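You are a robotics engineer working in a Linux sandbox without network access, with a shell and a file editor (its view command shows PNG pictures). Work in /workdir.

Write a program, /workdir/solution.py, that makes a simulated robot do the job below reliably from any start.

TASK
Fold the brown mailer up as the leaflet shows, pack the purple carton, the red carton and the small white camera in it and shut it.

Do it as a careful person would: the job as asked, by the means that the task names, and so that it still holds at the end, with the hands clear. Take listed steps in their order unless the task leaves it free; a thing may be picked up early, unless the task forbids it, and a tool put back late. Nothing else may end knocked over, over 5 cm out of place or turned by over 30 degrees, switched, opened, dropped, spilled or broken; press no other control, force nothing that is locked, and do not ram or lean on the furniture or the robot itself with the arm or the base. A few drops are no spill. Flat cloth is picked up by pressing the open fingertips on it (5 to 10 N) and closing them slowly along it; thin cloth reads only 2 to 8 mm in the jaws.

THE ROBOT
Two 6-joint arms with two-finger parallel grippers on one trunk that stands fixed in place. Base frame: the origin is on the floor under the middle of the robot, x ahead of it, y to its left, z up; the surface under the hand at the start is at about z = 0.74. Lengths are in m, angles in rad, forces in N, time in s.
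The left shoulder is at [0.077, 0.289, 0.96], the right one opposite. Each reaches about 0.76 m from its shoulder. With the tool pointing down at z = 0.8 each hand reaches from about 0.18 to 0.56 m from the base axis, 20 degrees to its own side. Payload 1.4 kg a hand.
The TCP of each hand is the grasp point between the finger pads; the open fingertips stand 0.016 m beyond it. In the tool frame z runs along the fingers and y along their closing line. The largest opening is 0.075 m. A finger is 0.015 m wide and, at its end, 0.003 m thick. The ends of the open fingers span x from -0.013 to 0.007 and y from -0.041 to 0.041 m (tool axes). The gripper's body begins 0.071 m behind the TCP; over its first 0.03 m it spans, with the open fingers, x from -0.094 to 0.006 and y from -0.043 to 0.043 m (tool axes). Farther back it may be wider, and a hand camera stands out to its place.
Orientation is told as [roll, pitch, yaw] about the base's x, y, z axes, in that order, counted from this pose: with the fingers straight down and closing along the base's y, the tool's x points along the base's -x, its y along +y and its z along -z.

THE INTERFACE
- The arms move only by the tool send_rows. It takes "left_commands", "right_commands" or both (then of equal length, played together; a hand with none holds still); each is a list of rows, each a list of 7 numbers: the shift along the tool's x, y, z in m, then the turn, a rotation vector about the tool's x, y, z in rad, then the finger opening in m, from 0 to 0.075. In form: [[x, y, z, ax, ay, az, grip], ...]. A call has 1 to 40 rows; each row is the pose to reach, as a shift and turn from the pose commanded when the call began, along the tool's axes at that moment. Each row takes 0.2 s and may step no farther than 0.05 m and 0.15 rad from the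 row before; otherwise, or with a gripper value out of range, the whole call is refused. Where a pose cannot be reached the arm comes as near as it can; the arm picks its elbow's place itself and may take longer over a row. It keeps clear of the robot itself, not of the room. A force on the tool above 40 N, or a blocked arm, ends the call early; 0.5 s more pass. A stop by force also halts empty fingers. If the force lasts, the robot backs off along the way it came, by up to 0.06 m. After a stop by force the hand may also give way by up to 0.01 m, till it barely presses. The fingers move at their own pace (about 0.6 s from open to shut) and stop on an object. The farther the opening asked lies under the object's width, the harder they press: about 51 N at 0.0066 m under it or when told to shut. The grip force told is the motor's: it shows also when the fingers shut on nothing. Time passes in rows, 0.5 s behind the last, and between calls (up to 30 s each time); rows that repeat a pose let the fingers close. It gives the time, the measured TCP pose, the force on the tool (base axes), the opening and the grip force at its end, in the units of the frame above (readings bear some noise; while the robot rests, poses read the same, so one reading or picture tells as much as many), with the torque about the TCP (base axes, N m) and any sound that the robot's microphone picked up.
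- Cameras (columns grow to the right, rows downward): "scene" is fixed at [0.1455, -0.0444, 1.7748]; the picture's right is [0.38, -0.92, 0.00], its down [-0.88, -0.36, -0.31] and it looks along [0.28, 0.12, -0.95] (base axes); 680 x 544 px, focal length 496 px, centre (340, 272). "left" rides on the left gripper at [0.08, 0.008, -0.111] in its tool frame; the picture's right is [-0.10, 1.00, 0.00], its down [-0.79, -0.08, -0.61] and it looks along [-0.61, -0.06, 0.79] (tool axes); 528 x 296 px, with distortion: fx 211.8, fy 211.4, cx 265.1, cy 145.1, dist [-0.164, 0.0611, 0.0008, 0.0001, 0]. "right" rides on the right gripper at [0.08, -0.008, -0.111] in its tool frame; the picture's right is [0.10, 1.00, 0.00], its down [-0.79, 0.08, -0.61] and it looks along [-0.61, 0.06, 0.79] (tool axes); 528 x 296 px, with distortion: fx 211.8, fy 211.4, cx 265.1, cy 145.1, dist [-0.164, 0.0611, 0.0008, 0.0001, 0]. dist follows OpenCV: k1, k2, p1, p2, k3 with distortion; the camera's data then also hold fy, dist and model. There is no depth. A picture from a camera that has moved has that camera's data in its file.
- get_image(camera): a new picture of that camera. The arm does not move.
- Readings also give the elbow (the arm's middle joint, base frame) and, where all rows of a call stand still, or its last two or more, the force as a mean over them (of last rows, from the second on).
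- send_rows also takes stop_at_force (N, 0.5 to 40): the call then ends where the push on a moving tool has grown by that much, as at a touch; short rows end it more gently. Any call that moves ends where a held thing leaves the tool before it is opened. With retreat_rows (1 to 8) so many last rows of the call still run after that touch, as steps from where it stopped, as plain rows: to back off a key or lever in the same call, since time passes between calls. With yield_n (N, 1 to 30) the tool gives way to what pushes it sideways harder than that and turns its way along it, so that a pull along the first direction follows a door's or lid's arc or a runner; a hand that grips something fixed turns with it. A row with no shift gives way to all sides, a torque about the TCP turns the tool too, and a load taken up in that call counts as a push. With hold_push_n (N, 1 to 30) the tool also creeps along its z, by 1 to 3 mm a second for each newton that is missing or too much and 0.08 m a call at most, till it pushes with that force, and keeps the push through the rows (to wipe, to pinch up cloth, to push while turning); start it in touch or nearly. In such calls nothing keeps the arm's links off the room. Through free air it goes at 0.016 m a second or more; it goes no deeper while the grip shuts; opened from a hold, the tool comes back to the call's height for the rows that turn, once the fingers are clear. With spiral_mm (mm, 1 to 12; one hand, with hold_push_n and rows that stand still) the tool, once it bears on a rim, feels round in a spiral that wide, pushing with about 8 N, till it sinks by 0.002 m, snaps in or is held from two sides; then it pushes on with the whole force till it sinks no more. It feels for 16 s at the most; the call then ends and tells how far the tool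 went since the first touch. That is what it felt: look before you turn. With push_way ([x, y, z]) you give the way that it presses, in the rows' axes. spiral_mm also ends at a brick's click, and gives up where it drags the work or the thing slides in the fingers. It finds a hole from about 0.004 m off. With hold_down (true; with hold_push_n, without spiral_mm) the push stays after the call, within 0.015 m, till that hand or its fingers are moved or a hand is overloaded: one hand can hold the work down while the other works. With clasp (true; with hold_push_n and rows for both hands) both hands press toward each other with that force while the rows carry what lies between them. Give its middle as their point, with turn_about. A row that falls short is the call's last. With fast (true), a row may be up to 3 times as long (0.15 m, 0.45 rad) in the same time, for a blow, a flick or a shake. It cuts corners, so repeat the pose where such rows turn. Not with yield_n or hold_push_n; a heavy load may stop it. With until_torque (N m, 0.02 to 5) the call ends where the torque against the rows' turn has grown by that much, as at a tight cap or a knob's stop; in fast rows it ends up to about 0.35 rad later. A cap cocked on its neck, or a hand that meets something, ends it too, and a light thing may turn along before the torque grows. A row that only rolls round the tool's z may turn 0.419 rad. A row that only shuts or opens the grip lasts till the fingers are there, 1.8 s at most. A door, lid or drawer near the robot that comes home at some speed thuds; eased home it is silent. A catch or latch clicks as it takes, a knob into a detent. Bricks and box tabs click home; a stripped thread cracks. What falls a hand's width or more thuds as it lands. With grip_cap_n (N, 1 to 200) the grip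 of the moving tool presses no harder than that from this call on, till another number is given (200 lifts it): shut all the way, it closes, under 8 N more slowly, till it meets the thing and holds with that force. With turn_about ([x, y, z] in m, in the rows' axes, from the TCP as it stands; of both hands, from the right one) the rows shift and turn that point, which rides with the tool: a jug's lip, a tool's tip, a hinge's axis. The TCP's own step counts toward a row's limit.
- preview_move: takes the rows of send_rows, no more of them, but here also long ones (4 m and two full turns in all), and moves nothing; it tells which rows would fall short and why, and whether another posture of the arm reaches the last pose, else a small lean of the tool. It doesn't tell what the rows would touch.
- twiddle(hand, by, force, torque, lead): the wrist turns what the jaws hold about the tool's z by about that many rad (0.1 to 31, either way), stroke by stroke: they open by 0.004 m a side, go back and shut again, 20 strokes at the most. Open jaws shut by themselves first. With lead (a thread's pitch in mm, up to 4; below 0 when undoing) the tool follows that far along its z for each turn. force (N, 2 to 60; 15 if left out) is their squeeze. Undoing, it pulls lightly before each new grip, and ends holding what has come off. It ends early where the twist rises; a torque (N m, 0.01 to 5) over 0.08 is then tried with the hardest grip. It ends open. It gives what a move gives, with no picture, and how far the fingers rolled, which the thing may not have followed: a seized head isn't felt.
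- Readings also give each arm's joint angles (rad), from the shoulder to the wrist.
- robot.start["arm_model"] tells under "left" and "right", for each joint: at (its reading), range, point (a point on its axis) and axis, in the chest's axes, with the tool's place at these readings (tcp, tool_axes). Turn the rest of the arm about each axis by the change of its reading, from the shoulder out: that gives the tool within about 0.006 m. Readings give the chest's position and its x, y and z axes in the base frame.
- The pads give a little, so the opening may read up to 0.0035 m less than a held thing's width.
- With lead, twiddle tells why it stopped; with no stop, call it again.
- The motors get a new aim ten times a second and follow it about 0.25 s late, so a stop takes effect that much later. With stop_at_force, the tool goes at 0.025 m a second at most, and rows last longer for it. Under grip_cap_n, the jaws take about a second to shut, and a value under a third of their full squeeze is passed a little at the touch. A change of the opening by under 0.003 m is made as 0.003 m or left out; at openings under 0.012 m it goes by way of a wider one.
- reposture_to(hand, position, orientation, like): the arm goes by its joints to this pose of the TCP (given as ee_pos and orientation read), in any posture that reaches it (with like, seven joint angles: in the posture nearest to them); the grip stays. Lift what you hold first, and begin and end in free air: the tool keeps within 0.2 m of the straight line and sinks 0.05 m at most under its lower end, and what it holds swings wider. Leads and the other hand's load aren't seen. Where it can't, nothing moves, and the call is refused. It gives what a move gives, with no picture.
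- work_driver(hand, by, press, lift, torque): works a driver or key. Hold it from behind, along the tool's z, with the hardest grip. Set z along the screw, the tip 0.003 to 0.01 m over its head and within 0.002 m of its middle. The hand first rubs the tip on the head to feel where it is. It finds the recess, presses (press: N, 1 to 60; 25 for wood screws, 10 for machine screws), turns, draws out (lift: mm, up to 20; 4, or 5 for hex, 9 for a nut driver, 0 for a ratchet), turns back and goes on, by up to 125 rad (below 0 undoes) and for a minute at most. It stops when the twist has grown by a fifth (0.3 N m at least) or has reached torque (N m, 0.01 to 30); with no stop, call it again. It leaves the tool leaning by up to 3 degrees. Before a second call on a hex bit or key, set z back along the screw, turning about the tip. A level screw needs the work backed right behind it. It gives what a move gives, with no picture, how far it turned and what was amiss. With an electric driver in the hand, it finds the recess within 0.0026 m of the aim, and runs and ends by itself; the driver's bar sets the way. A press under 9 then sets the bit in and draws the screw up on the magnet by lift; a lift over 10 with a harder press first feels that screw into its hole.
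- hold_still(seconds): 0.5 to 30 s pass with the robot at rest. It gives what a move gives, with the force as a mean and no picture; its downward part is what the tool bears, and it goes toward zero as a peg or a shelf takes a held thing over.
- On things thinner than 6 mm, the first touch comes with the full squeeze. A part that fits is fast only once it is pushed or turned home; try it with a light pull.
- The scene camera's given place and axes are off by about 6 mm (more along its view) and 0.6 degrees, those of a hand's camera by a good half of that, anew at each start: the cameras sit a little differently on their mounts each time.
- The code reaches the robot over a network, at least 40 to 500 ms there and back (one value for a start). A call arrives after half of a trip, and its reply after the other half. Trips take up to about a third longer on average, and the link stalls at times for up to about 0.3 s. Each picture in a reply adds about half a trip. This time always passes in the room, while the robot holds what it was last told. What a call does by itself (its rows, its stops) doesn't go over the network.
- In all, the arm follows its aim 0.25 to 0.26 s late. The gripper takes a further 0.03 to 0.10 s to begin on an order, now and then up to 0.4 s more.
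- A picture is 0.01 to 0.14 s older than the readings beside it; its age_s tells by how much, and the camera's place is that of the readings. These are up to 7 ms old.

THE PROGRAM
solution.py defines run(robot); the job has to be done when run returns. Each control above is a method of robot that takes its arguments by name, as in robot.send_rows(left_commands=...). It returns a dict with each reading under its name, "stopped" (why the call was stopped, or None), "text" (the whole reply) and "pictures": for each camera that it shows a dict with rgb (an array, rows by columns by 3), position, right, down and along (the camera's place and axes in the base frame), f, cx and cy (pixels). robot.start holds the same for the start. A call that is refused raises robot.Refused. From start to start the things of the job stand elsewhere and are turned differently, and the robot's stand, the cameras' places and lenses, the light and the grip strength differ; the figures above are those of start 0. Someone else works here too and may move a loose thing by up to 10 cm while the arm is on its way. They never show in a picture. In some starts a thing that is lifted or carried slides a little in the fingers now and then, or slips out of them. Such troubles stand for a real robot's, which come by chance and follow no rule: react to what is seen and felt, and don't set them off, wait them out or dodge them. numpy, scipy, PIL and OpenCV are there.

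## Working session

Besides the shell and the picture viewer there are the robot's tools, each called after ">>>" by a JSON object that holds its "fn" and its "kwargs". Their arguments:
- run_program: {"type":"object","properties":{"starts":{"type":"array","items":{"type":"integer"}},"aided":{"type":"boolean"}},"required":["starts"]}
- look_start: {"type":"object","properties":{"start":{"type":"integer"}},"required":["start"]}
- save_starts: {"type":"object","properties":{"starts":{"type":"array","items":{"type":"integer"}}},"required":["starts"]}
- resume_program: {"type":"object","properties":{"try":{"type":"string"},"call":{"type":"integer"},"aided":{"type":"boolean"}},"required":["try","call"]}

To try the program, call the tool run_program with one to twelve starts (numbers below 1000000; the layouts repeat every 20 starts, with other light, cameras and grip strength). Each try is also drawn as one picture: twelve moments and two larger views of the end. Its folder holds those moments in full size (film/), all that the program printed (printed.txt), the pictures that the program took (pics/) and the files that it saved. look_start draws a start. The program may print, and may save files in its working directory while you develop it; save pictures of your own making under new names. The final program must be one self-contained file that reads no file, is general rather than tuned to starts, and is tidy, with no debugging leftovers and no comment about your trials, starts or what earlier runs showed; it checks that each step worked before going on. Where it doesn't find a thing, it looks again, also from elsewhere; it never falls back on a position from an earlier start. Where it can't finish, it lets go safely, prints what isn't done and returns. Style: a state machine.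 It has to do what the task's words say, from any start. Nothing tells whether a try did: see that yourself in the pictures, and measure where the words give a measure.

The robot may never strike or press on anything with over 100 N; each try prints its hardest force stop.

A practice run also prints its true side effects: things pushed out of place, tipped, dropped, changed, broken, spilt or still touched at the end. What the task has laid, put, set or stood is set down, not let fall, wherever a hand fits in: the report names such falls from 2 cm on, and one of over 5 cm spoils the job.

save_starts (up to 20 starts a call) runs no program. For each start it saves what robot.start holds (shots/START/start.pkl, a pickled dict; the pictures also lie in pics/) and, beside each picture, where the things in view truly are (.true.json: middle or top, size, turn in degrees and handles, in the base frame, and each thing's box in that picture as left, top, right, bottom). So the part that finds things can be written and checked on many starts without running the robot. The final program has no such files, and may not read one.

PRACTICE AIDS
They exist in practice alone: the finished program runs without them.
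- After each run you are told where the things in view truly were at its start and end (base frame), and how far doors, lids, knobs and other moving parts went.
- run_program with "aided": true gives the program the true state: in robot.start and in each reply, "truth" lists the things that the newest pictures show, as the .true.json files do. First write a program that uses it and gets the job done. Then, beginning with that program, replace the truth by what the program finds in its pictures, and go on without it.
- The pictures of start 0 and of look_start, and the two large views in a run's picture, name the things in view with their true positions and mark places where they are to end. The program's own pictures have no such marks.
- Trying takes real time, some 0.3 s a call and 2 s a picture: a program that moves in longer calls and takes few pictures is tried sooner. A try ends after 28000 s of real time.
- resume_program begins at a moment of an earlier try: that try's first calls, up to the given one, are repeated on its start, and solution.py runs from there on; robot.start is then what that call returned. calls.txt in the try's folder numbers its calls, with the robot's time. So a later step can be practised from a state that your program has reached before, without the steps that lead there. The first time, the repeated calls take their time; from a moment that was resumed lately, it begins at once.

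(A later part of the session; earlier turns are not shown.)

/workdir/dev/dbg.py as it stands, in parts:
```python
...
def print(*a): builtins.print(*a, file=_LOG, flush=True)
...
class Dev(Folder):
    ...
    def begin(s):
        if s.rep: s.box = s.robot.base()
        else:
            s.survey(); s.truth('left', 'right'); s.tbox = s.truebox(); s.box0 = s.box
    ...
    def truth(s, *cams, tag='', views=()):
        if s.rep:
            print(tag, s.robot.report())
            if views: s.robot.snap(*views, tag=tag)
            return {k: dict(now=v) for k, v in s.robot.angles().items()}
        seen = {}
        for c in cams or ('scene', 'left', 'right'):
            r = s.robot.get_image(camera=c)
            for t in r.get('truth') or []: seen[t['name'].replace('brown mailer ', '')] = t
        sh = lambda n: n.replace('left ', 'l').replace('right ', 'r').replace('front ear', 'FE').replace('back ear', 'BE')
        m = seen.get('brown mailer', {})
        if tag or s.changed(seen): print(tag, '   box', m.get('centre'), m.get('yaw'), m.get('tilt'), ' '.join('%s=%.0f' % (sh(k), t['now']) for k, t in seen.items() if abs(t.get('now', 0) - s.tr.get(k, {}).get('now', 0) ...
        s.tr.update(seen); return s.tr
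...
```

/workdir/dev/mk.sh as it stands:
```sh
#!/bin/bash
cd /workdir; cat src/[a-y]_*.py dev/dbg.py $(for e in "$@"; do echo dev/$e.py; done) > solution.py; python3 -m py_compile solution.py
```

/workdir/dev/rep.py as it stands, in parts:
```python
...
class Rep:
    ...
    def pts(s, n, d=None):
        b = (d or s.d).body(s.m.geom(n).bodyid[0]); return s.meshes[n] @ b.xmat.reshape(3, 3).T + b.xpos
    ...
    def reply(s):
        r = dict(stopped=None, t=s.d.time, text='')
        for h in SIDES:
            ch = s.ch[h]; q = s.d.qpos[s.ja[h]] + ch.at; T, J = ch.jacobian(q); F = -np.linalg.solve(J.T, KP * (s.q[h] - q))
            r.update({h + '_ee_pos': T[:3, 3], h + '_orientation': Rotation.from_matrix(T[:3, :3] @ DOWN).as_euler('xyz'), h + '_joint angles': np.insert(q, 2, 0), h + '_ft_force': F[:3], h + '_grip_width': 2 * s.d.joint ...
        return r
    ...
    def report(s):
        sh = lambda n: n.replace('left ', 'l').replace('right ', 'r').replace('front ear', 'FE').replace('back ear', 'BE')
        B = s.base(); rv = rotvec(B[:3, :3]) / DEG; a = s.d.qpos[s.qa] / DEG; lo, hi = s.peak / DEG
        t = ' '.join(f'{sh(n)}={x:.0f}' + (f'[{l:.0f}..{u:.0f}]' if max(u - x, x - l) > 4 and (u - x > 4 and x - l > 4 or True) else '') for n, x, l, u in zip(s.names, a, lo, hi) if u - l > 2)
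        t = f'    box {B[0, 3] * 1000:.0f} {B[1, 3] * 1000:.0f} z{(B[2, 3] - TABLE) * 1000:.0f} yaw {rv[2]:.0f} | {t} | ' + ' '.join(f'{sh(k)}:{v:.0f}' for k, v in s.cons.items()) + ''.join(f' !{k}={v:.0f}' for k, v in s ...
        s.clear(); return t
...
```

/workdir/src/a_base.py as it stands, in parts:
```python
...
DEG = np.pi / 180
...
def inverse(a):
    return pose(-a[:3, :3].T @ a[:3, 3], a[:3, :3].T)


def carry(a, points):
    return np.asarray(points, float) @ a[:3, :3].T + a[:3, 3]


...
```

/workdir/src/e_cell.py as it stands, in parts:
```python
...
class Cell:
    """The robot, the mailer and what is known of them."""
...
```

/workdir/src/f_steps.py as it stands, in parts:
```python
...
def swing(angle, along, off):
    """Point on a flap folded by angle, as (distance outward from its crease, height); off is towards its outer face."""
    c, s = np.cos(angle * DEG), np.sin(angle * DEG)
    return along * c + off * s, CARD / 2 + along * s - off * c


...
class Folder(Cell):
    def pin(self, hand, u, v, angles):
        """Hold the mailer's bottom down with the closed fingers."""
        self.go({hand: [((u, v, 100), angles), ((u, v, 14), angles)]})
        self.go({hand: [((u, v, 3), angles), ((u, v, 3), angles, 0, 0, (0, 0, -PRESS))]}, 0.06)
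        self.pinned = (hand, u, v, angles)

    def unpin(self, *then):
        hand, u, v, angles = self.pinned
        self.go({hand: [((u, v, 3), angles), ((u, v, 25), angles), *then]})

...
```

>>> {"fn": "run_program", "kwargs": {"starts": [11], "aided": true}}

```text
start 11: the program ran to its end; ended at 110 s after 128 calls; force stops 2, the hardest at 40 N; side effects: mailer front is still touched; picture: runs/014_start11/film.png
truly, at the start (base frame, m): brown mailer middle [0.369, 0.002, 0.741], turned -92.0 degrees; purple carton middle [0.495, -0.225, 0.748], turned -86.0 degrees; brown mailer inside top [0.373, 0.002, 0.743], turned -92.0 degrees; red carton middle [0.634, -0.232, 0.748], turned -119.0 degrees; small white camera middle [0.483, 0.225, 0.754], turned -85.0 degrees; brown mailer right wall top middle [0.363, -0.176, 0.741], turned to 0.0 degrees (shut 90.0, open 0.0); brown mailer right inner wall middle [0.362, -0.214, 0.741], turned to 0.0 degrees (shut 90.0, open 0.0); brown mailer left front ear middle [0.277, 0.133, 0.741], turned to -0.0 degrees (shut 90.0, open 0.0); brown mailer right outer wall middle [0.364, -0.137, 0.741], turned to 0.0 degrees (shut 90.0, open 0.0); brown mailer left outer wall middle [0.373, 0.141, 0.741], turned to 0.0 degrees (shut 90.0, open 0.0); brown mailer left wall top middle [0.375, 0.18, 0.741], turned to 0.0 degrees (shut 90.0, open 0.0); brown mailer left inner wall middle [0.376, 0.218, 0.741], turned to 0.0 degrees (shut 90.0, open 0.0); brown mailer right front ear middle [0.269, -0.122, 0.741], turned to -0.0 degrees (shut 90.0, open 0.0); brown mailer right back ear middle [0.46, -0.129, 0.741], turned to 0.0 degrees (shut 90.0, open 0.0); brown mailer front wall middle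 [0.272, 0.005, 0.741], turned to 0.0 degrees (shut 90.0, open 0.0); travel bottle middle [0.495, -0.32, 0.782], turned -115.0 degrees
truly, at the end (base frame, m): brown mailer middle [0.477, -0.019, 0.742], turned -98.0 degrees; purple carton middle [0.543, -0.243, 0.748], turned -100.0 degrees; brown mailer inside top [0.481, -0.02, 0.743], turned -98.0 degrees; red carton middle [0.634, -0.232, 0.748], turned -119.0 degrees; small white camera middle [0.595, 0.208, 0.754], turned -95.0 degrees; brown mailer front wall middle [0.381, -0.007, 0.741], turned to 0.0 degrees (shut 90.0, open 0.0); brown mailer left front ear middle [0.399, 0.12, 0.742], turned to 0.0 degrees (shut 90.0, open 0.0); brown mailer back wall middle [0.573, -0.032, 0.742], turned to -0.0 degrees (shut 90.0, open 0.0); brown mailer right outer wall middle [0.458, -0.157, 0.742], turned to 0.0 degrees (shut 90.0, open 0.0); brown mailer left outer wall middle [0.495, 0.118, 0.742], turned to 0.0 degrees (shut 90.0, open 0.0); brown mailer right front ear middle [0.365, -0.133, 0.742], turned to 0.0 degrees (shut 90.0, open 0.0); brown mailer left wall top middle [0.501, 0.157, 0.742], turned to -0.0 degrees (shut 90.0, open 0.0); brown mailer right back ear middle [0.555, -0.159, 0.742], turned to 0.1 degrees (shut 90.0, open 0.0); brown mailer left back ear middle [0.589, 0.094, 0.742], turned to 0.0 degrees (shut 90.0, open 0.0); brown mailer right wall top middle [0.453, -0.196, 0.742], turned to -0.0 degrees (shut 90.0, open 0.0); brown mailer left inner wall middle [0.506, 0.195, 0.742], turned to 0.0 degrees (shut 90.0, open 0.0)
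truly, parts that move: brown mailer right wall top turns from 90 (shut) to 0 (open) degrees: 0 at the start, -0.1 to 0 on the way, -0 at the end; brown mailer right inner wall turns from 90 (shut) to 0 (open) degrees: 0 at the start, 0 to 0 on the way, 0 at the end; brown mailer left front ear turns from 90 (shut) to 0 (open) degrees: -0 at the start, -0 to 0.1 on the way, 0 at the end; brown mailer right outer wall turns from 90 (shut) to 0 (open) degrees: 0 at the start, 0 to 0.5 on the way, 0 at the end; brown mailer left outer wall turns from 90 (shut) to 0 (open) degrees: 0 at the start, 0 to 0.5 on the way, 0 at the end; brown mailer left wall top turns from 90 (shut) to 0 (open) degrees: 0 at the start, 0 to 0 on the way, -0 at the end; brown mailer left inner wall turns from 90 (shut) to 0 (open) degrees: 0 at the start, 0 to 0 on the way, 0 at the end; brown mailer right front ear turns from 90 (shut) to 0 (open) degrees: -0 at the start, -0 to 0.1 on the way, 0 at the end
```

```bash
cd /workdir && cat $(ls -d runs/* | tail -1)/out.txt | cut -c1-300
```

```text
(2, 5, 4, 12, 0.12) [-144.9   54.5    4.5] [-131.5   54.7    4.2] [-105.6   40.5   36.8] [0.1]
(4, 5, 4, 12, 0.12) [-144.9   54.2    4.2] [-137.9   56.2    4. ] [-105.8   41.1   35.9] [0.1]
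    box [0.372, 0.002, 0.745] -93.0 3 back wall=3 front wall=9
(4, 8, 4, 12, 0.12) [-145.1   55.     4. ] [-130.3   57.6    4.1] [-125.6   59.6   25.9] [9.1]
    box [0.372, 0.002, 0.741] -93.0 0 back wall=-0 front wall=0
(4, 5, 4, 0, 0.12) [-144.5   53.1    3.1] [-131.7   54.5    3.6] [-130.2   55.     3.9] [0.0]
    box [0.373, 0.002, 0.741] -93.0 0 front wall=1
    box [0.373, 0.002, 0.741] -93.0 0 front wall=-0
(4, 8, 4, 0, 0.12) [-144.2   53.2    2.7] [-133.3   53.3    3.3] [-133.3   53.3    3.3] [-0.0]
    box [0.373, 0.002, 0.741] -93.0 0 front wall=1
    box [0.376, 0.003, 0.744] -95.0 2 back wall=2 front wall=9
(4, 8, 8, 0, 0.12) [-142.1   54.1    3.3] [-131.    56.4    3.7] [-124.5   59.2   23.8] [9.3]
    box [0.376, 0.003, 0.741] -95.0 0 back wall=0 front wall=0
(6, 8, 4, 12, 0.12) [-141.7   54.3    3.2] [-133.3   56.7    3.6] [-96.8  41.3  33. ] [0.0]
    box [0.379, 0.003, 0.743] -96.0 2 back wall=2 front wall=9
(4, 8, 4, 12, 0.06) [-142.5   54.7    3.8] [-129.6   56.8    4. ] [-127.2   57.8   21.7] [9.3]
    box [0.379, 0.003, 0.741] -96.0 0 back wall=0 front wall=0
(4, 8, -3, 12, 0.12) [-141.7   50.4    8.5] [-100.    44.9    7.3] [-78.6  35.7  36.1] [-0.0]
(4, 11, 4, 12, 0.12) [-144.8   53.6    4. ] [-75.1  43.2   7.7] [-74.5  43.6   7.7] [0.8]
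(4, 8, 4, 20, 0.12) [-147.    52.9    5.1] [-146.4   53.8    4.4] [-115.4   62.8   11.6] [-0.0]
```

```bash
cd /workdir && grep -v cmd runs/009*/out.txt | sed 's/box \[.*\] -\?[0-9.]* [0-9]* //' | tr '\n' ';' | cut -c1-900; echo; grep cmd runs/009*/out.txt | cut -c1-110 | sed -n '1,4p;8,16p'; grep -n -i "stopped\|force on" runs/014*/calls.txt | head; tail -3 runs/014*/calls.txt | cut -c1-200; ls runs/014*/pics | grep left.png | wc -l; python3 dev/mont.py 014 0.9 3 - left:8,9,15,18,24,26
```

```text
count 272;count 279;count 217;count 196;count 188;count 191;count 207;count 227;count 130;count 122;count 204;count 201;   ANG  [0.369, 0.002, 0.741] -92.0 0 {};box [0.3569 0.004  0.74  ] -1.5112082925824621;[ 0.2972 -0.4581  0.5805  2.733   1.6812  2.1484] [-0.6511  6.8133  1.0085  0.1971  2.4699 -1.834 ];[ 1.2203 -0.1838  0.3273  1.8756  1.8749 -0.2085] [ 1.6913  2.0717 10.9008  2.3858 -4.2998 -3.6664];   ANG  [0.373, 0.008, 0.741] -92.0 0 {'left back ear': 25.0};   ANG  [0.373, 0.008, 0.741] -92.0 0 {'left back ear': 7.8};   ANG  [0.373, 0.009, 0.741] -92.0 0 {'left back ear': 119.0};   ANG  [0.373, 0.009, 0.741] -92.0 0 {'left back ear': 151.4};   ANG rest [0.373, 0.009, 0.741] -92.0 0 {'left back ear': 77.5};   ANG  [0.373, 0.009, 0.741] -92.0 0 {'left back ear': 166.1};   ANG rest [0.373, 0.009, 0.741] -92.0 0 {'left back ear': 86.0};   ANG  [0.373, 0.009, 0.741] -92.0 0 {'left bac

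24 r cmd [  0  10 -14] is [1.4 3.1 7.2] F [-3.4  5.6 13.7] w 0.0
26 l cmd [100 164  12] is [ 99.5 165.1  11.6] F [-1.3  0.1  1.9] w 50.1
26 l cmd [100 164  -4] is [ 98.4 164.5   2.8] F [-0.5 -0.1  5.7] w 50.1
28 l cmd [100 132  -4] is [ 98.7 157.9   3.3] F [-3.1  6.7  5.1] w 50.1
38 l cmd [100.  63.  26.] is [100.8  68.6  26.2] F [-3.   1.5  1.5] w 0.0
44 l cmd [100.  57.  16.] is [100.7  61.   17. ] F [-2.1  1.6  1.4] w 0.0
50 l cmd [100.  55.   4.] is [99.8 59.4 12.1] F [-3.5  3.4  4. ] w 0.0
60 l cmd [100. 118.  42.] is [ 99.  119.1  40.4] F [ 2.6 -1.  -0.2] w 0.0
64 l cmd [100. 136.  27.] is [100.  137.3  25.3] F [ 3.8 -2.2 -1. ] w 0.0
69 l cmd [100. 145.   5.] is [101.  146.    5.7] F [-1.6  0.4  2. ] w 0.0
126 107.8 s get_image
127 109.3 s send_rows
128 109.4 s get_image
44
```

View /workdir/tmp/a.png

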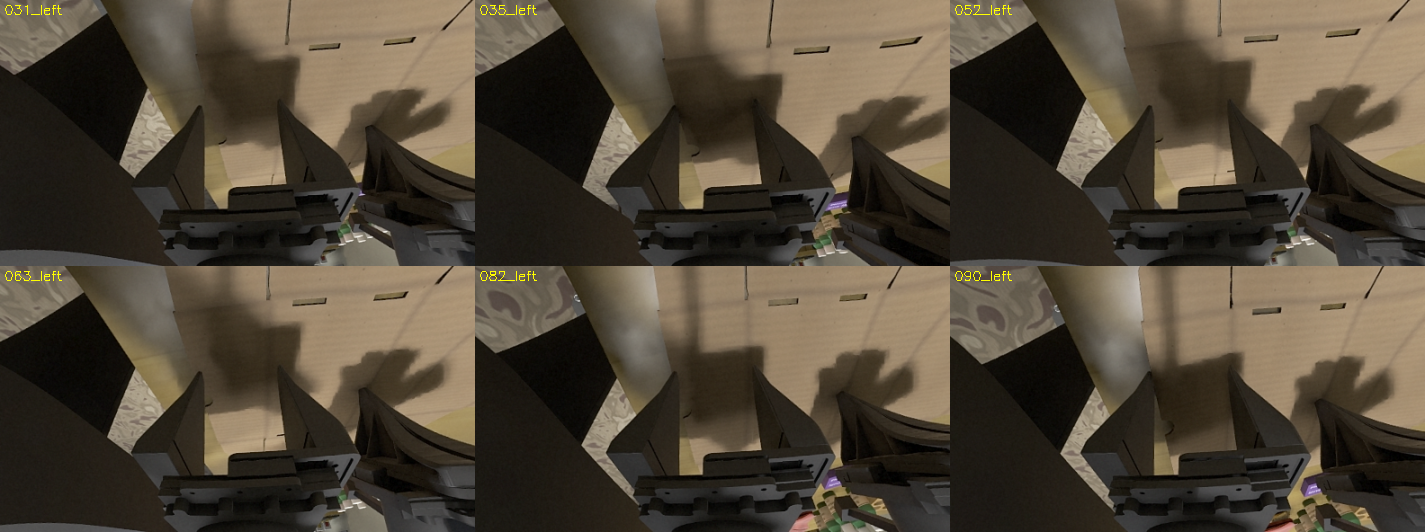

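```bash
cd /workdir && grep ANG runs/009*/out.txt | sed "s/.*ANG \([a-z]*\) .*{\(.*\)}/\1 \2/; s/'left back ear': //" | tr '\n' ';'; cat > dev/e9.py <<'E'
def run(robot):
    c=Dev(robot); c.begin(); c.go({c.left:[((0,150,150),(0,20,-60),60)],c.right:[((0,150,150),(0,20,-60),60)]})
    hand,other=c.both; v=55
    c.go({hand: [((-110, v + 60, 90), (4,12,-90), 60, -1), ((-136, v + 10, 25), (4,12,-90), 60, -1)]})
    c.pin(other, 10, 25, (0, 30, -90)); c.truth('left')
    def tip(h=hand): return np.round(carry(inverse(c.box)@h.pose,[0,-h.width/2,.016])*1000,1)
    def ang(): return [t['now'] for t in c.arms.reply.get('truth') or [] if 'front wall' in t['name'] or 'back wall' in t['name']]
    def go(w,s):
        st=Cell.go(c,{hand:w},s)
        if st: print(st[:80])
    print('holder',tip(other),other.force)
    L=(6,8,-90)
    for pre in (6,8,8,10):
        go([((-139,v,25),L,60,-1),((-139,v,12),L,60,-1)],.15)
        go([((-139,v,2),L,60,-1),((-139,v,2),L,60,-1,(0,0,-3))],.04); a=tip()
        go([((-132,v,2),L,60,-1,(3,0,-3)),((-132,v,2),L,60,-1,(pre,0,-3))],.04); b=tip(); f=hand.force
        go([((-131,v,12),L,60,-1,(pre,0,1)),((-126,v,28),L,60,-1,(pre*.7,0,3))],.12)
        print(pre,a,b,f,tip(),hand.force,ang(),'holder',tip(other),other.force); c.truth('left')
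        if ang() and max(ang())>7: break
        go([((-142,v,35),L,60,-1)],.15)
    def arc(angle,f,sq=5):
        co,s=np.cos(angle*DEG),np.sin(angle*DEG); out,up=np.array(swing(angle,70.5,1.3))-[0,min(10,angle/5)]
        return ((-61.5-out,v,up+2),(6+angle/8,8+angle/4,-90),60-angle/3,-1,(f*s+sq*co,0,f*co-sq*s))
    for top in (25,35,50,70):
        go([arc(a,3) for a in range(15,top+1,5)],.07); print(top,'err',tip()-arc(top,0)[0],hand.force,ang())
        go([arc(a,0,0) for a in range(top,9,-10)]+[((-140,v,8),L,60,-1)],.07); print('  rest',ang(),hand.force); c.truth('left')
    c.unpin()
E
dev/mk.sh e9
```

```text
 ; 25.0; 7.8; 119.0; 151.4;rest 77.5; 166.1;rest 86.0; 172.0;rest 93.5; 63.4;rest 73.4; 28.7;rest 60.6; ;rest 31.1;later 31.1;
```

>>> {"fn": "run_program", "kwargs": {"starts": [11], "aided": true}}

```text
start 11: the program ran to its end; ended at 70 s after 64 calls; force stops 0; side effects: none; picture: runs/015_start11/film.png
truly, at the start (base frame, m): brown mailer middle [0.369, 0.002, 0.741], turned -92.0 degrees; purple carton middle [0.495, -0.225, 0.748], turned -86.0 degrees; brown mailer inside top [0.373, 0.002, 0.743], turned -92.0 degrees; red carton middle [0.634, -0.232, 0.748], turned -119.0 degrees; small white camera middle [0.483, 0.225, 0.754], turned -85.0 degrees; brown mailer right wall top middle [0.363, -0.176, 0.741], turned to 0.0 degrees (shut 90.0, open 0.0); brown mailer right inner wall middle [0.362, -0.214, 0.741], turned to 0.0 degrees (shut 90.0, open 0.0); brown mailer left front ear middle [0.277, 0.133, 0.741], turned to -0.0 degrees (shut 90.0, open 0.0); brown mailer right outer wall middle [0.364, -0.137, 0.741], turned to 0.0 degrees (shut 90.0, open 0.0); brown mailer left outer wall middle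 [0.373, 0.141, 0.741], turned to 0.0 degrees (shut 90.0, open 0.0); brown mailer left wall top middle [0.375, 0.18, 0.741], turned to 0.0 degrees (shut 90.0, open 0.0); brown mailer left inner wall middle [0.376, 0.218, 0.741], turned to 0.0 degrees (shut 90.0, open 0.0); brown mailer right front ear middle [0.269, -0.122, 0.741], turned to -0.0 degrees (shut 90.0, open 0.0); brown mailer right back ear middle [0.46, -0.129, 0.741], turned to 0.0 degrees (shut 90.0, open 0.0); brown mailer front wall middle [0.272, 0.005, 0.741], turned to 0.0 degrees (shut 90.0, open 0.0); travel bottle middle [0.495, -0.32, 0.782], turned -115.0 degrees
truly, at the end (base frame, m): brown mailer middle [0.379, 0.001, 0.741], turned -96.0 degrees; purple carton middle [0.495, -0.225, 0.748], turned -86.0 degrees; brown mailer inside top [0.383, 0.0, 0.743], turned -96.0 degrees; red carton middle [0.634, -0.232, 0.748], turned -119.0 degrees; small white camera middle [0.491, 0.222, 0.754], turned -91.0 degrees; brown mailer front wall middle [0.283, 0.01, 0.742], turned to 0.0 degrees (shut 90.0, open 0.0); brown mailer left front ear middle [0.297, 0.137, 0.742], turned to 0.0 degrees (shut 90.0, open 0.0); brown mailer right outer wall middle [0.366, -0.137, 0.742], turned to 0.0 degrees (shut 90.0, open 0.0); brown mailer back wall middle [0.476, -0.009, 0.742], turned to 0.0 degrees (shut 90.0, open 0.0); brown mailer right front ear middle [0.272, -0.117, 0.742], turned to 0.0 degrees (shut 90.0, open 0.0); brown mailer right back ear middle [0.462, -0.136, 0.742], turned to 0.0 degrees (shut 90.0, open 0.0); brown mailer right wall top middle [0.362, -0.176, 0.742], turned to -0.0 degrees (shut 90.0, open 0.0); brown mailer left outer wall middle [0.393, 0.139, 0.742], turned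 to 0.0 degrees (shut 90.0, open 0.0); brown mailer left wall top middle [0.397, 0.178, 0.742], turned to 0.0 degrees (shut 90.0, open 0.0); brown mailer right inner wall middle [0.358, -0.214, 0.742], turned to -0.0 degrees (shut 90.0, open 0.0); brown mailer left back ear middle [0.487, 0.118, 0.742], turned to 0.0 degrees (shut 90.0, open 0.0)
truly, parts that move: brown mailer right wall top turns from 90 (shut) to 0 (open) degrees: 0 at the start, 0 to 0 on the way, -0 at the end; brown mailer right inner wall turns from 90 (shut) to 0 (open) degrees: 0 at the start, 0 to 0 on the way, -0 at the end; brown mailer left front ear turns from 90 (shut) to 0 (open) degrees: -0 at the start, -0 to -0 on the way, 0 at the end; brown mailer right outer wall turns from 90 (shut) to 0 (open) degrees: 0 at the start, 0 to 0 on the way, 0 at the end; brown mailer left outer wall turns from 90 (shut) to 0 (open) degrees: 0 at the start, 0 to 0 on the way, 0 at the end; brown mailer left wall top turns from 90 (shut) to 0 (open) degrees: 0 at the start, 0 to 0 on the way, 0 at the end; brown mailer left inner wall turns from 90 (shut) to 0 (open) degrees: 0 at the start, 0 to 0 on the way, 0 at the end; brown mailer right front ear turns from 90 (shut) to 0 (open) degrees: -0 at the start, -0 to -0 on the way, 0 at the end
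```

```bash
cd /workdir && cat $(ls -d runs/* | tail -1)/out.txt | cut -c1-300
```

```text
holder [  4.3 -29.2   1.8] [ 0.1 -0.9 24.1]
6 [-142.1   57.1    3.6] [-131.8   59.     3.6] [-7.6  2.   5.2] [-101.9   43.8   39.5] [-1.2 -0.5 -1.1] [0.2, 0.0] holder [  4.5 -29.4   1.6] [ 0.2 -1.8 23.4]
8 [-139.9   58.2    3.3] [-126.    60.     4.2] [-8.5  3.7  6. ] [-97.4  44.9  37.8] [-1.8 -0.4 -2.9] [0.3, 0.0] holder [  6.4 -29.8   1.8] [ 0.7 -1.5 23.8]
8 [-140.5   59.7    3.2] [-124.    60.3    3.9] [-8.4  2.7  5.9] [-96.8  44.8  38. ] [-1.4 -0.9 -0.9] [1.2, 0.0] holder [  6.7 -29.5   2. ] [ 1.6 -1.7 23.4]
10 [-139.5   58.3    3.5] [-118.9   60.9    4.1] [-10.2   2.8   7. ] [-92.6  45.   39.4] [-3.   2.5 -1.8] [0.0, 0.0] holder [  9.8 -30.3   2.1] [ 0.3 -3.8 23. ]
    box [0.379, 0.001, 0.741] -96.0 0 front wall=0
25 err [ 39.6441 -14.4     12.3836] [ 0.9 -1.6  0.1] [0.0, 0.0]
  rest [0.0, 0.0] [1.  1.7 0.5]
35 err [ 38.2959 -10.1     12.5278] [ 0.7 -2.2 -0.2] [0.0, 0.0]
  rest [0.0, 0.0] [-0.1  2.4  1.6]
50 err [32.2124 -5.      8.9295] [-0.3 -2.  -0.9] [0.0, 0.0]
  rest [0.0, 0.0] [-1.4  0.2 -0.2]
70 err [19.334   5.2     1.2963] [ 0.7 -0.7 -1.1] [0.0, 0.0]
  rest [0.0, 0.0] [-1.4  2.2  1.3]
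```

```bash
cd /workdir
cat >> dev/dbg.py <<'E'
    def tip(s, h, finger=0): return np.round(carry(inverse(s.box) @ h.pose, [0, h.sign * finger * h.width / 2, .016]) * 1000 * [1, h.sign, 1], 1)
    def live(s):
        if s.rep: return s.robot.report()
        sh = lambda n: n.replace('brown mailer ', '').replace('left ', 'l').replace('right ', 'r').replace('front ear', 'FE').replace('back ear', 'BE').replace(' wall', '')
        T = s.arms.reply.get('truth') or []; m = [t for t in T if t['name'] == 'brown mailer']
        for t in T: s.tr[t['name'].replace('brown mailer ', '')] = t
        return ' '.join('%s=%.0f' % (sh(t['name']), t['now']) for t in T if abs(t.get('now', 0)) >= 1) + ''.join(' box %s %s t%s' % (t['centre'], t['yaw'], t['tilt']) for t in m)
    def mv(s, h, pts, speed=.1, tag='', **o):
        st = Cell.go(s, {h: pts}, speed, **o); w = (*pts[-1], 0, 0)
        print(tag, np.round(w[0]), 'err', np.round(s.tip(h, w[3]) - w[0], 1), 'F', h.force * [1, h.sign, 1], 'w%.0f' % (h.width * 1000), s.live(), (st or '')[:90], *[v for k, v in s.arms.reply.items() if 'sound' in k or 'heard' in k]); return st
E
cat > dev/e10.py <<'E'
def run(robot):
    c=Dev(robot); c.begin(); c.go({c.left:[((0,150,150),(0,20,-60),60)],c.right:[((0,150,150),(0,20,-60),60)]})
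    h,other=c.both; u=-100
    E=(0,6,0)
    c.go({h:[((u,165,60),E,50,1)]})
    c.pin(other, -20, 0, (0, 25, -90)); c.truth('left','right')
    for k in range(3):
        c.go({h:[((u,164,12),E,50,1)]},.1); c.mv(h,[((u,164,-3-2*k),E,50,1)],.04)
        c.mv(h,[((u,132,-3-2*k),E,50,1)],.03)
        c.mv(h,[((u,130,12),E,50,1),((u,126,32),E,50,1)],.12)
        c.mv(h,[((u,150,45),E,50,1),((u,175,40),E,50,1)],.2); c.truth('left')
        if c.tr['left front ear']['now']>4: break
    F=(0,40,0); u=-120
    c.go({h:[((u,175,30),F),((u,168,3),F)]},.08)
    for v,z in((150,3),(130,3),(118,3),(112,4),(110,12),(110,20),(110,30),(110,40)):
        du=70-np.sqrt(70**2-z*z)
        c.mv(h,[((u+du,v,z),F)],.05)
    c.truth('left','right','scene')
    c.mv(h,[((u,112,20),F),((u,120,5),F),((u,165,5),F),((u,175,40),F)],.08,'rest'); c.truth('left')
    L=(8,8,-90); v=70
    c.go({h:[((-140,v+40,60),L,60,-1),((-140,v,25),L,60,-1),((-140,v,4),L,60,-1)]},.1)
    def arc(angle,f,sq=3):
        co,s=np.cos(angle*DEG),np.sin(angle*DEG); out,up=np.array(swing(angle,70.5,1.3))-[0,min(10,angle/2)]
        return ((-61.5-out,v,up+2),(8+angle/8,8+angle/4,-90),60-angle/3,-1,(f*s+sq*co,0,f*co-sq*s))
    c.mv(h,[arc(8,0)],.05)
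    for top in (25,45,70):
        c.mv(h,[arc(a,1.5) for a in range(15,top+1,5)],.07,top)
        c.mv(h,[arc(a,0,0) for a in range(top,9,-10)]+[((-140,v,5),L,60,-1)],.07,'rest')
    c.unpin()
E
dev/mk.sh e10; python3 dev/rep.py e10 0.002,x=.369 2>&1 | grep -o '![^ ]*\|TROUBLE.*\|.*Error.*' | sort | uniq | head
```

```text
KeyError: 'left front ear'
```

```bash
cd /workdir && sed -i "s/            return {k: dict(now=v) for k, v in s.robot.angles().items()}/            s.tr = {k: dict(now=v) for k, v in s.robot.angles().items()}; return s.tr/" dev/dbg.py && dev/mk.sh e10; python3 dev/rep.py e10 0.002,x=.369 2>&1 | cut -c1-210 | sed 's/R[a-z]*[+-]\/base:[0-9]* //g; s/box 3.. . z-0 yaw -\?0//' | grep err
```

```text
 [-100  164   -3] err [-0.1  0.1  3.3] F [0.5131 1.721  8.3473] w50      |  | Ltip+/table:11 !Lcam~shelf=0 
 [-100  132   -3] err [-1.5 24.9  5.1] F [-3.4479 11.1789  8.9867] w49      |  | Ltip+/table:10 Ltip-/lFE:5 !Lcam~shelf=2 
 [-100  126   32] err [-2.  21.2 -0.7] F [ 1.012   4.9312 -3.7206] w50      | lFE=31[-0..31] | Ltip-/lFE:3 Ltip+/lFE:5 !Lcam~shelf=9 !Lj5~Rj5=21 
 [-100  175   40] err [ 0.1 -0.4  0.1] F [ 5.8257 -5.076  -1.8603] w50      | lFE=8[8..36] | Ltip+/lFE:2 !Lj5~Rj5=22 
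  17 l cmd [-120  168    3] err [-1.7  5.6 22.2] F [12.6 19.7 37.6] w 0.0
 [-120.  150.    3.] err [-5.2 26.7 16.5] F [23.9365 37.6622 37.8931] w-0      |  | Lcam/shelf:45 !Lcam~shelf=0 !Lbrk~shelf=0 
 [-120.  130.    3.] err [-10.6  49.8  10. ] F [30.6972 46.2585 49.3908] w-0      |  | Lcam/shelf:57 !Lcam~shelf=0 !Lbrk~shelf=0 
 [-120.  118.    3.] err [-14.5  64.    5.7] F [31.9799 48.4991 58.4821] w-0      |  | Lcam/shelf:62 !Lcam~shelf=0 !Lbrk~shelf=0 
 [-120.  112.    4.] err [-16.2  70.8   3. ] F [34.5482 48.2012 52.6733] w-0      |  | Lcam/shelf:62 !Lcam~shelf=0 !Lbrk~shelf=0 
 [-119.  110.   12.] err [-11.2  13.6  14. ] F [ 9.3946 22.8725 25.8227] w0      |  | Lcam/shelf:96 !Lcam~shelf=0 !Lbrk~shelf=3 
 [-117.  110.   20.] err [-12.2   9.5   7.7] F [ 8.185  15.4719  9.5026] w0      |  | Lcam/shelf:36 !Lcam~shelf=0 !Lbrk~shelf=9 
 [-113.  110.   30.] err [-9.6  4.2  0.8] F [ 0.0076  3.1434 -3.3131] w-0      |  | Lcam/shelf:14 !Lcam~shelf=0 
 [-107.  110.   40.] err [0.  0.1 0.8] F [-1.0901 -0.9956 -5.7058] w-0      |  | Lcam/shelf:2 !Lcam~shelf=0 
rest [-120  175   40] err [ 4.2 -2.4  2.6] F [ 2.82   -1.9646 -5.4984] w-0      |  | Lcam/shelf:25 !Lcam~shelf=0 !Lbrk~shelf=0 
 [-131.   70.    8.] err [12.6 -5.5  1.3] F [ 1.7946 -7.2039 -3.9251] w57      |  | Lfin+/Rrail:5 !Lcam~shelf=5 !Lj5~Rfore=11 !Lj5~Rj4=8 !Lfin+~Rrail=0 !Lj5~Rcyl=17 
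25 [-126.   70.   22.] err [16.  -5.6  3.8] F [ 1.8532 -6.9041 -3.6069] w51      |  | Lfin+/Rrail:6 !Lj5~Rj4=13 !Lj5~Rcyl=20 !Lrail~Rrail=3 !Lfin+~Rrail=0 !Lj5~Rfore
rest [-140   70    5] err [0.1 0.  0.1] F [-2.6912  7.0504  2.8734] w60      |  | Lfin+/Rrail:2 !Lrail~Rrail=4 !Lfin+~Rrail=0 !Lj5~Rfore=16 !Lj5~Rj4=10 !Lj5~Rcyl=20 
45 [-112.   70.   42.] err [11.9 -2.   2.1] F [ 2.174  -7.0543 -3.2328] w45      |  | Lfin+/Rrail:4 !Lj5~Rj4=11 !Lj5~Rcyl=20 !Lj5~Rfore=15 !Lrail~Rrail=3 !Lfin+~Rrai
rest [-140   70    5] err [ 0.1 -0.1  0.1] F [-2.6839  7.0306  2.8751] w60      |  | Lfin+/Rrail:1 !Lfin+~Rrail=0 !Lj5~Rj4=10 !Lj5~Rfore=16 !Lj5~Rcyl=20 
70 [-87.  70.  59.] err [-4.1  2.6 -5.1] F [ 1.5249 -7.8111 -3.4116] w36      |  | Lfin+/Rrail:5 !Lj5~Rj4=11 !Lj5~Rcyl=20 !Lj5~Rfore=15 !Lrail~Rrail=3 !Lfin+~Rrail=0
rest [-140   70    5] err [0.1 0.  0.1] F [-2.5972  6.8758  2.8169] w60      |  | Lfin+/Rrail:2 !Lfin+~Rrail=0 !Lj5~Rj4=10 !Lj5~Rfore=16 !Lj5~Rcyl=20 
```

```bash
cd /workdir && cat > dev/e10.py <<'E'
def run(robot):
    c=Dev(robot); c.begin(); c.go({c.left:[((0,150,150),(0,20,-60),60)],c.right:[((0,150,150),(0,20,-60),60)]})
    h,other=c.both; u=-80
    E=(0,7,0)
    c.go({h:[((u,165,60),E,50,1)]})
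    c.pin(other, 15, 20, (0, 30, -90)); c.truth('left','right')
    for k in range(3):
        c.go({h:[((u,164,12),E,50,1)]},.1); c.mv(h,[((u,164,-3-2*k),E,50,1)],.04)
        c.mv(h,[((u,132,-3-2*k),E,50,1)],.03)
        c.mv(h,[((u,130,12),E,50,1),((u,126,32),E,50,1)],.12)
        c.mv(h,[((u,150,45),E,50,1),((u,168,40),E,50,1)],.2); c.truth('left')
        if c.tr['left front ear']['now']>4: break
    c.mv(h,[((u,164,4),E,50,1),((u,148,4),E,50,1),((u,142,14),E,50,1),((u,132,28),E,50,1),((u,122,38),E,50,1)],.06)
    L=(6,5,-90)
    c.mv(h,[((u,155,40),E,50,1),((u,165,70),E,50,1),((-140,140,70),L,60,-1),((-139,120,20),L,60,-1),((-139,120,5),L,60,-1)],.15)
    def arc(angle,f,sq=3,v=120,deep=10):
        co,s=np.cos(angle*DEG),np.sin(angle*DEG); out,up=np.array(swing(angle,69.5,1.3))-[0,min(deep,angle/2)]
        return ((-61.5-out,v,up+4),(6+angle/8,5+(v<100)*angle/4,-90),60-angle/3,-1,(f*s+sq*co,0,f*co-sq*s))
    for a in (0,12,22,32,42): c.mv(h,[arc(a,1,4,deep=0)],.07,a)
    c.truth('left','right','scene')
    c.mv(h,[arc(20,0,0),((-142,120,10),L,60,-1)],.08,'rest'); v=70
    c.go({h:[((-142,v,5),L,60,-1)]},.1); c.truth('left')
    if c.tr.get('front wall',c.tr.get('front'))['now']>3:
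      c.mv(h,[arc(8,0,v=v)],.05)
      for top in (25,45,70):
        c.mv(h,[arc(a,1.5,v=v) for a in range(15,top+1,5)],.07,top)
        c.mv(h,[arc(a,0,0,v) for a in range(top,9,-10)]+[((-140,v,5),L,60,-1)],.07,'rest')
    c.unpin()
E
dev/mk.sh e10; python3 dev/rep.py e10 0.002,x=.369 2>&1 | sed 's/R[a-z]*[+-]\/base:[0-9]* //g; s/box 3.. . z-0 yaw -\?0//; s/F \[[^]]*\]//' | grep err | cut -c1-170
```

```text
 [-80 164  -3] err [-0.1  0.1  3.4]  w50      |  | Ltip+/table:10 
 [-80 132  -3] err [-1.1 23.9  3.8]  w51      |  | Ltip+/table:9 Ltip-/lFE:5 Ltip+/lFE:5 
 [-80 126  32] err [-1.2 21.3 -0.8]  w50      | lFE=33[1..33] | Ltip+/lFE:5 Ltip-/lFE:3 
 [-80 168  40] err [ 0.1 -0.3  0.1]  w50      | lFE=9[9..38] | Ltip+/lFE:2 
 [-80 122  38] err [-3.8 15.6  0. ]  w50      | lFE=48[9..48] | Ltip+/lFE:1 
 [-139  120    5] err [0.1 0.  0.3]  w60      | lFE=16[16..50] | Ltip+/lFE:1 
0 [-131.  120.    4.] err [ 0.7 -1.4  1.2]  w61      |  | Ltip-/lFE:5 
12 [-130.  120.   18.] err [ 2.8 -0.5  0. ]  w57      | front=11[0..11] | Ltip-/lFE:4 
22 [-126.  120.   30.] err [ 3.5 -0.6 -0.7]  w53      | front=19[11..19] lFE=24[18..24] | Ltip-/lFE:4 
32 [-121.  120.   41.] err [ 3.9 -1.2 -1.3]  w50     box 370 2 z-0 yaw -1 | front=26[19..26] lFE=29[24..29] | Ltip-/lFE:3 
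42 [-114.  120.   51.] err [ 2.8 -1.7 -2. ]  w46     box 370 2 z-0 yaw -1 | front=31[26..31] lFE=34[29..34] | Ltip-/lFE:3 
rest [-142  120   10] err [0.2 0.  0.1]  w60     box 370 2 z-0 yaw -1 | front=9[9..31] lFE=20[20..34] | Ltip-/lFE:3 
 [-131.   70.   10.] err [ 1.7 -4.2 -0.5]  w58     box 370 2 z-0 yaw -1 |  | Ltip-/front:3 
25 [-125.   70.   23.] err [ 0.5 -4.2  0.2]  w52     box 370 2 z-0 yaw -1 | front=22[10..22] | Ltip-/front:4 
rest [-140   70    5] err [ 0.2 -0.1  0.2]  w60     box 370 3 z-0 yaw -1 | front=11[11..23] | Ltip-/front:4 
45 [-112.   70.   44.] err [ 1.6 -5.5 -0.5]  w45     box 371 3 z-0 yaw -1 | front=44[11..44] | Ltip-/front:4 
rest [-140   70    5] err [ 0.2 -0.1  0.1]  w60     box 371 3 z-0 yaw -1 | front=16[16..44] | Ltip-/front:3 
70 [-86.  70.  60.] err [-7.7 -4.3 -4.7]  w37     box 371 3 z-0 yaw -1 | front=60[16..60] | Ltip-/front:3 
rest [-140   70    5] err [ 1.8 -0.3  1. ]  w60     box 371 3 z-0 yaw -1 | front=26[26..60] | Ltip-/front:3 Ltip+/front:1 
```

>>> {"fn": "run_program", "kwargs": {"starts": [11], "aided": true}}

```text
start 11: the program ran to its end; ended at 51 s after 48 calls; force stops 0; side effects: none; picture: runs/016_start11/film.png
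truly, at the start (base frame, m): brown mailer middle [0.369, 0.002, 0.741], turned -92.0 degrees; purple carton middle [0.495, -0.225, 0.748], turned -86.0 degrees; brown mailer inside top [0.373, 0.002, 0.743], turned -92.0 degrees; red carton middle [0.634, -0.232, 0.748], turned -119.0 degrees; small white camera middle [0.483, 0.225, 0.754], turned -85.0 degrees; brown mailer right wall top middle [0.363, -0.176, 0.741], turned to 0.0 degrees (shut 90.0, open 0.0); brown mailer right inner wall middle [0.362, -0.214, 0.741], turned to 0.0 degrees (shut 90.0, open 0.0); brown mailer left front ear middle [0.277, 0.133, 0.741], turned to -0.0 degrees (shut 90.0, open 0.0); brown mailer right outer wall middle [0.364, -0.137, 0.741], turned to 0.0 degrees (shut 90.0, open 0.0); brown mailer left outer wall middle [0.373, 0.141, 0.741], turned to 0.0 degrees (shut 90.0, open 0.0); brown mailer left wall top middle [0.375, 0.18, 0.741], turned to 0.0 degrees (shut 90.0, open 0.0); brown mailer left inner wall middle [0.376, 0.218, 0.741], turned to 0.0 degrees (shut 90.0, open 0.0); brown mailer right front ear middle [0.269, -0.122, 0.741], turned to -0.0 degrees (shut 90.0, open 0.0); brown mailer right back ear middle [0.46, -0.129, 0.741], turned to 0.0 degrees (shut 90.0, open 0.0); brown mailer front wall middle [0.272, 0.005, 0.741], turned to 0.0 degrees (shut 90.0, open 0.0); travel bottle middle [0.495, -0.32, 0.782], turned -115.0 degrees
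truly, at the end (base frame, m): brown mailer middle [0.37, 0.002, 0.741], turned -92.0 degrees; purple carton middle [0.495, -0.225, 0.748], turned -86.0 degrees; brown mailer inside top [0.374, 0.002, 0.743], turned -92.0 degrees; red carton middle [0.634, -0.232, 0.748], turned -119.0 degrees; small white camera middle [0.483, 0.225, 0.754], turned -85.0 degrees; brown mailer left front ear middle [0.279, 0.132, 0.749], turned to 15.3 degrees (shut 90.0, open 0.0); brown mailer front wall middle [0.273, 0.006, 0.742], turned to 0.5 degrees (shut 90.0, open 0.0); brown mailer back wall middle [0.467, -0.002, 0.742], turned to 0.0 degrees (shut 90.0, open 0.0); brown mailer right outer wall middle [0.364, -0.137, 0.742], turned to 0.0 degrees (shut 90.0, open 0.0); brown mailer left outer wall middle [0.375, 0.141, 0.742], turned to 0.0 degrees (shut 90.0, open 0.0); brown mailer right back ear middle [0.46, -0.129, 0.742], turned to 0.0 degrees (shut 90.0, open 0.0); brown mailer right front ear middle [0.269, -0.122, 0.742], turned to 0.0 degrees (shut 90.0, open 0.0); brown mailer right wall top middle [0.363, -0.176, 0.742], turned to -0.0 degrees (shut 90.0, open 0.0); brown mailer left wall top middle [0.376, 0.18, 0.742], turned to -0.0 degrees (shut 90.0, open 0.0); brown mailer left back ear middle [0.47, 0.126, 0.742], turned to 0.0 degrees (shut 90.0, open 0.0); brown mailer left inner wall middle [0.378, 0.218, 0.742], turned to -0.0 degrees (shut 90.0, open 0.0)
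truly, parts that move: brown mailer right wall top turns from 90 (shut) to 0 (open) degrees: 0 at the start, 0 to 0 on the way, -0 at the end; brown mailer right inner wall turns from 90 (shut) to 0 (open) degrees: 0 at the start, 0 to 0 on the way, 0 at the end; brown mailer left front ear turns from 90 (shut) to 0 (open) degrees: -0 at the start, -0 to 48.8 on the way, 15.3 at the end; brown mailer right outer wall turns from 90 (shut) to 0 (open) degrees: 0 at the start, 0 to 0 on the way, 0 at the end; brown mailer left outer wall turns from 90 (shut) to 0 (open) degrees: 0 at the start, 0 to 0 on the way, 0 at the end; brown mailer left wall top turns from 90 (shut) to 0 (open) degrees: 0 at the start, 0 to 0 on the way, -0 at the end; brown mailer left inner wall turns from 90 (shut) to 0 (open) degrees: 0 at the start, 0 to 0 on the way, -0 at the end; brown mailer right front ear turns from 90 (shut) to 0 (open) degrees: -0 at the start, -0 to -0 on the way, 0 at the end
```

```bash
cd /workdir && cat $(ls -d runs/* | tail -1)/out.txt | cut -c1-200
```

```text
 [-80 164  -3] err [-3.1  1.9  4.1] F [-0.7  1.1  9. ] w51  box [0.369, 0.002, 0.741] -92.0 t0 
 [-80 132  -3] err [-2.2 21.7  5.6] F [0.3 7.3 7.9] w51  box [0.369, 0.002, 0.741] -92.0 t0 
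 [-80 126  32] err [-2.7 21.6 -1.2] F [ 0.6  3.1 -0.3] w51 lFE=30 box [0.369, 0.002, 0.741] -92.0 t0 
 [-80 168  40] err [-1.1  1.6 -0.1] F [ 1.2 -1.  -0.6] w51 lFE=9 box [0.369, 0.002, 0.741] -92.0 t0 
 [-80 122  38] err [-3.8 14.3  0. ] F [-1.   3.3 -0.1] w51 lFE=49 box [0.369, 0.002, 0.741] -92.0 t0 
 [-139  120    5] err [-0.9  2.  -0.3] F [0.3 1.5 1.8] w60 lFE=11 box [0.369, 0.002, 0.741] -92.0 t0 
0 [-131.  120.    4.] err [2.6 1.  0.7] F [-6.5  1.6  0.2] w60 lFE=12 box [0.369, 0.002, 0.741] -92.0 t0 
12 [-130.  120.   18.] err [ 4.5 -0.2  1.4] F [-1.7 -1.  -0.3] w58 lFE=22 front=3 box [0.369, 0.002, 0.741] -92.0 t0 
22 [-126.  120.   30.] err [21.1 -7.5  5.4] F [ 0.1  0.5 -0.8] w52 lFE=22 box [0.369, 0.002, 0.741] -92.0 t0 
32 [-121.  120.   41.] err [22.9 -9.5  5.4] F [ 0.1 -0.5 -2. ] w50 lFE=22 box [0.369, 0.002, 0.741] -92.0 t0 
42 [-114.  120.   51.] err [21.2 -7.   4.5] F [ 0.9  0.  -2. ] w46 lFE=22 box [0.369, 0.002, 0.741] -92.0 t0 
rest [-142  120   10] err [-0.9  1.2 -1.2] F [-0.3  0.9  1.3] w60 lFE=17 box [0.369, 0.002, 0.741] -92.0 t0 
    box [0.369, 0.002, 0.741] -92.0 0 lFE=15
  51 r cmd [15 20 25] err [-6.4  2.  -5.1] F [ 1.2 -0.6 -1.5] w 0.0
```

```bash
cd /workdir
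cat > dev/e10.py <<'E'
def run(robot):
    c=Dev(robot); c.begin(); c.go({c.left:[((0,150,150),(0,20,-60),60)],c.right:[((0,150,150),(0,20,-60),60)]})
    h,other=c.both; u=-80
    E=(0,7,0)
    c.go({h:[((u,165,60),E,50,1)]})
    c.pin(other, 0, 10, (0, 30, -90)); c.truth('left','right')
    for k in range(3):
        c.go({h:[((u,164,12),E,50,1)]},.1); c.go({h:[((u,164,-3-2*k),E,50,1)]},.04)
        Cell.go(c,{h:[((u,132,-3-2*k),E,50,1)]},.03)
        c.mv(h,[((u,130,12),E,50,1),((u,126,32),E,50,1)],.12)
        c.go({h:[((u,150,45),E,50,1),((u,168,40),E,50,1)]},.2); c.truth('left')
        if c.tr['left front ear']['now']>4: break
    P=(-12,3,0)
    c.mv(h,[((u,164,4),E,50,1),((u,148,4),E,60,1),((-90,135,12),E,65,1),((-100,120,16),P,50,1),((-112,104,16),P,20,1)],.06)
    def arc(a,f=0,w=0):
        out,up=swing(a,52,-15)
        return ((-61.5-out,99.7,up),(a-12,3,0),w,0,(f*np.sin(a*DEG),0,f*np.cos(a*DEG)))
    c.mv(h,[arc(0,0,12),arc(0)],.03,'pinch',rest=3)
    for a in (5,10,15,20,25,30,35): c.mv(h,[arc(a)],.05,a)
    c.truth('left','right','scene')
    c.mv(h,[arc(15)],.05,'down'); c.mv(h,[arc(15,0,40)],.03,'open',rest=2)
    L=(6,5,-90); v=70
    c.mv(h,[((-100,120,90),E,60),((-140,120,90),L,60,-1),((-142,v,70),L,60,-1),((-142,v,5),L,60,-1)],.15,'rest'); c.truth('left')
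    def arc(angle,f,sq=0):
        co,s=np.cos(angle*DEG),np.sin(angle*DEG); out,up=np.array(swing(angle,70.5,1.3))-[0,min(14,angle*.9)]
        return ((-61.5-out,v,up+2),(10+angle/6,8+angle/4,-90),60-angle/3,-1,(f*s+sq*co,0,f*co-sq*s))
    if c.tr.get('front wall',c.tr.get('front'))['now']>3:
      c.mv(h,[arc(10,0)],.05)
      for top in (25,45,70,90):
        c.mv(h,[arc(a,0,2) for a in range(15,top+1,5)],.07,top)
        c.mv(h,[arc(a,0,0) for a in range(top,9,-10)]+[((-140,v,5),L,60,-1)],.07,'rest')
    c.unpin()
E
dev/mk.sh e10; python3 dev/rep.py e10 0.002,x=.369 2>&1 | sed 's/R[a-z]*[+-]\/base:[0-9]* //g; s/box 3.. . z-0 yaw -\?0//; s/F \[[^]]*\]//' | grep 'err\|TROU' | cut -c1-200
```

```text
 [-80 126  32] err [-1.2 21.3 -0.8]  w50      | lFE=33[-0..33] | Ltip+/table:14 Ltip-/lFE:5 Ltip+/lFE:5 
 [-112  104   16] err [18.1 41.5  2.5]  w22     box 366 -1 z-0 yaw 3 | lFE=23[9..23] | Ltip+/lFE:15 Ltip-/lFE:6 
pinch [-114.  100.   16.] err [18.7 35.3 12.3]  w10     box 366 -1 z-0 yaw 3 | lFE=34[23..34] | Ltip+/lFE:54 Ltip-/lFE:36 
5 [-112.  100.   21.] err [16.8 36.   8. ]  w8     box 366 -2 z-0 yaw 3 |  | Ltip+/lFE:42 Ltip-/lFE:35 
10 [-110.  100.   25.] err [14.5 35.8  5.4]  w7     box 366 -2 z-0 yaw 3 |  | Ltip+/lFE:36 Ltip-/lFE:31 
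15 [-108.  100.   29.] err [11.9 34.8  3.9]  w6     box 366 -2 z-0 yaw 3 | lFE=37 | Ltip+/lFE:30 Ltip-/lFE:27 
20 [-105.  100.   33.] err [ 9.  34.8  1.6]  w5     box 366 -2 z-0 yaw 3 |  | Ltip+/lFE:24 Ltip-/lFE:19 
25 [-102.  100.   37.] err [ 5.6 34.3  0.3]  w2     box 366 -2 z-0 yaw 3 |  | Ltip+/lFE:20 Ltip-/lFE:12 !Lcam~shelf=12 
30 [-99. 100.  40.] err [ 1.9 33.3 -0.8]  w1     box 366 -2 z-0 yaw 3 |  | Ltip+/lFE:11 Ltip-/lFE:4 !Lcam~shelf=5 
35 [-95. 100.  43.] err [-1.7 30.2  0.1]  w1     box 366 -2 z-0 yaw 3 | lFE=45[40..45] | Ltip+/lFE:8 Ltip-/lFE:1 Lcam/shelf:6 !Lcam~shelf=0 
down [-108.  100.   29.] err [ 9.5 38.9  1. ]  w1     box 366 -2 z-0 yaw 3 | lFE=29[29..45] | Lcam/shelf:4 Ltip+/lFE:9 !Lcam~shelf=0 
open [-108.  100.   29.] err [-1.2  4.3  0.4]  w40     box 366 -2 z-0 yaw 3 | lFE=18[18..29] | Ltip+/lFE:8 
rest [-142   70    5] err [ 0.1 -0.1  0.4]  w60     box 366 -2 z-0 yaw 3 |  | !Lfin+~Rrail=8 
```

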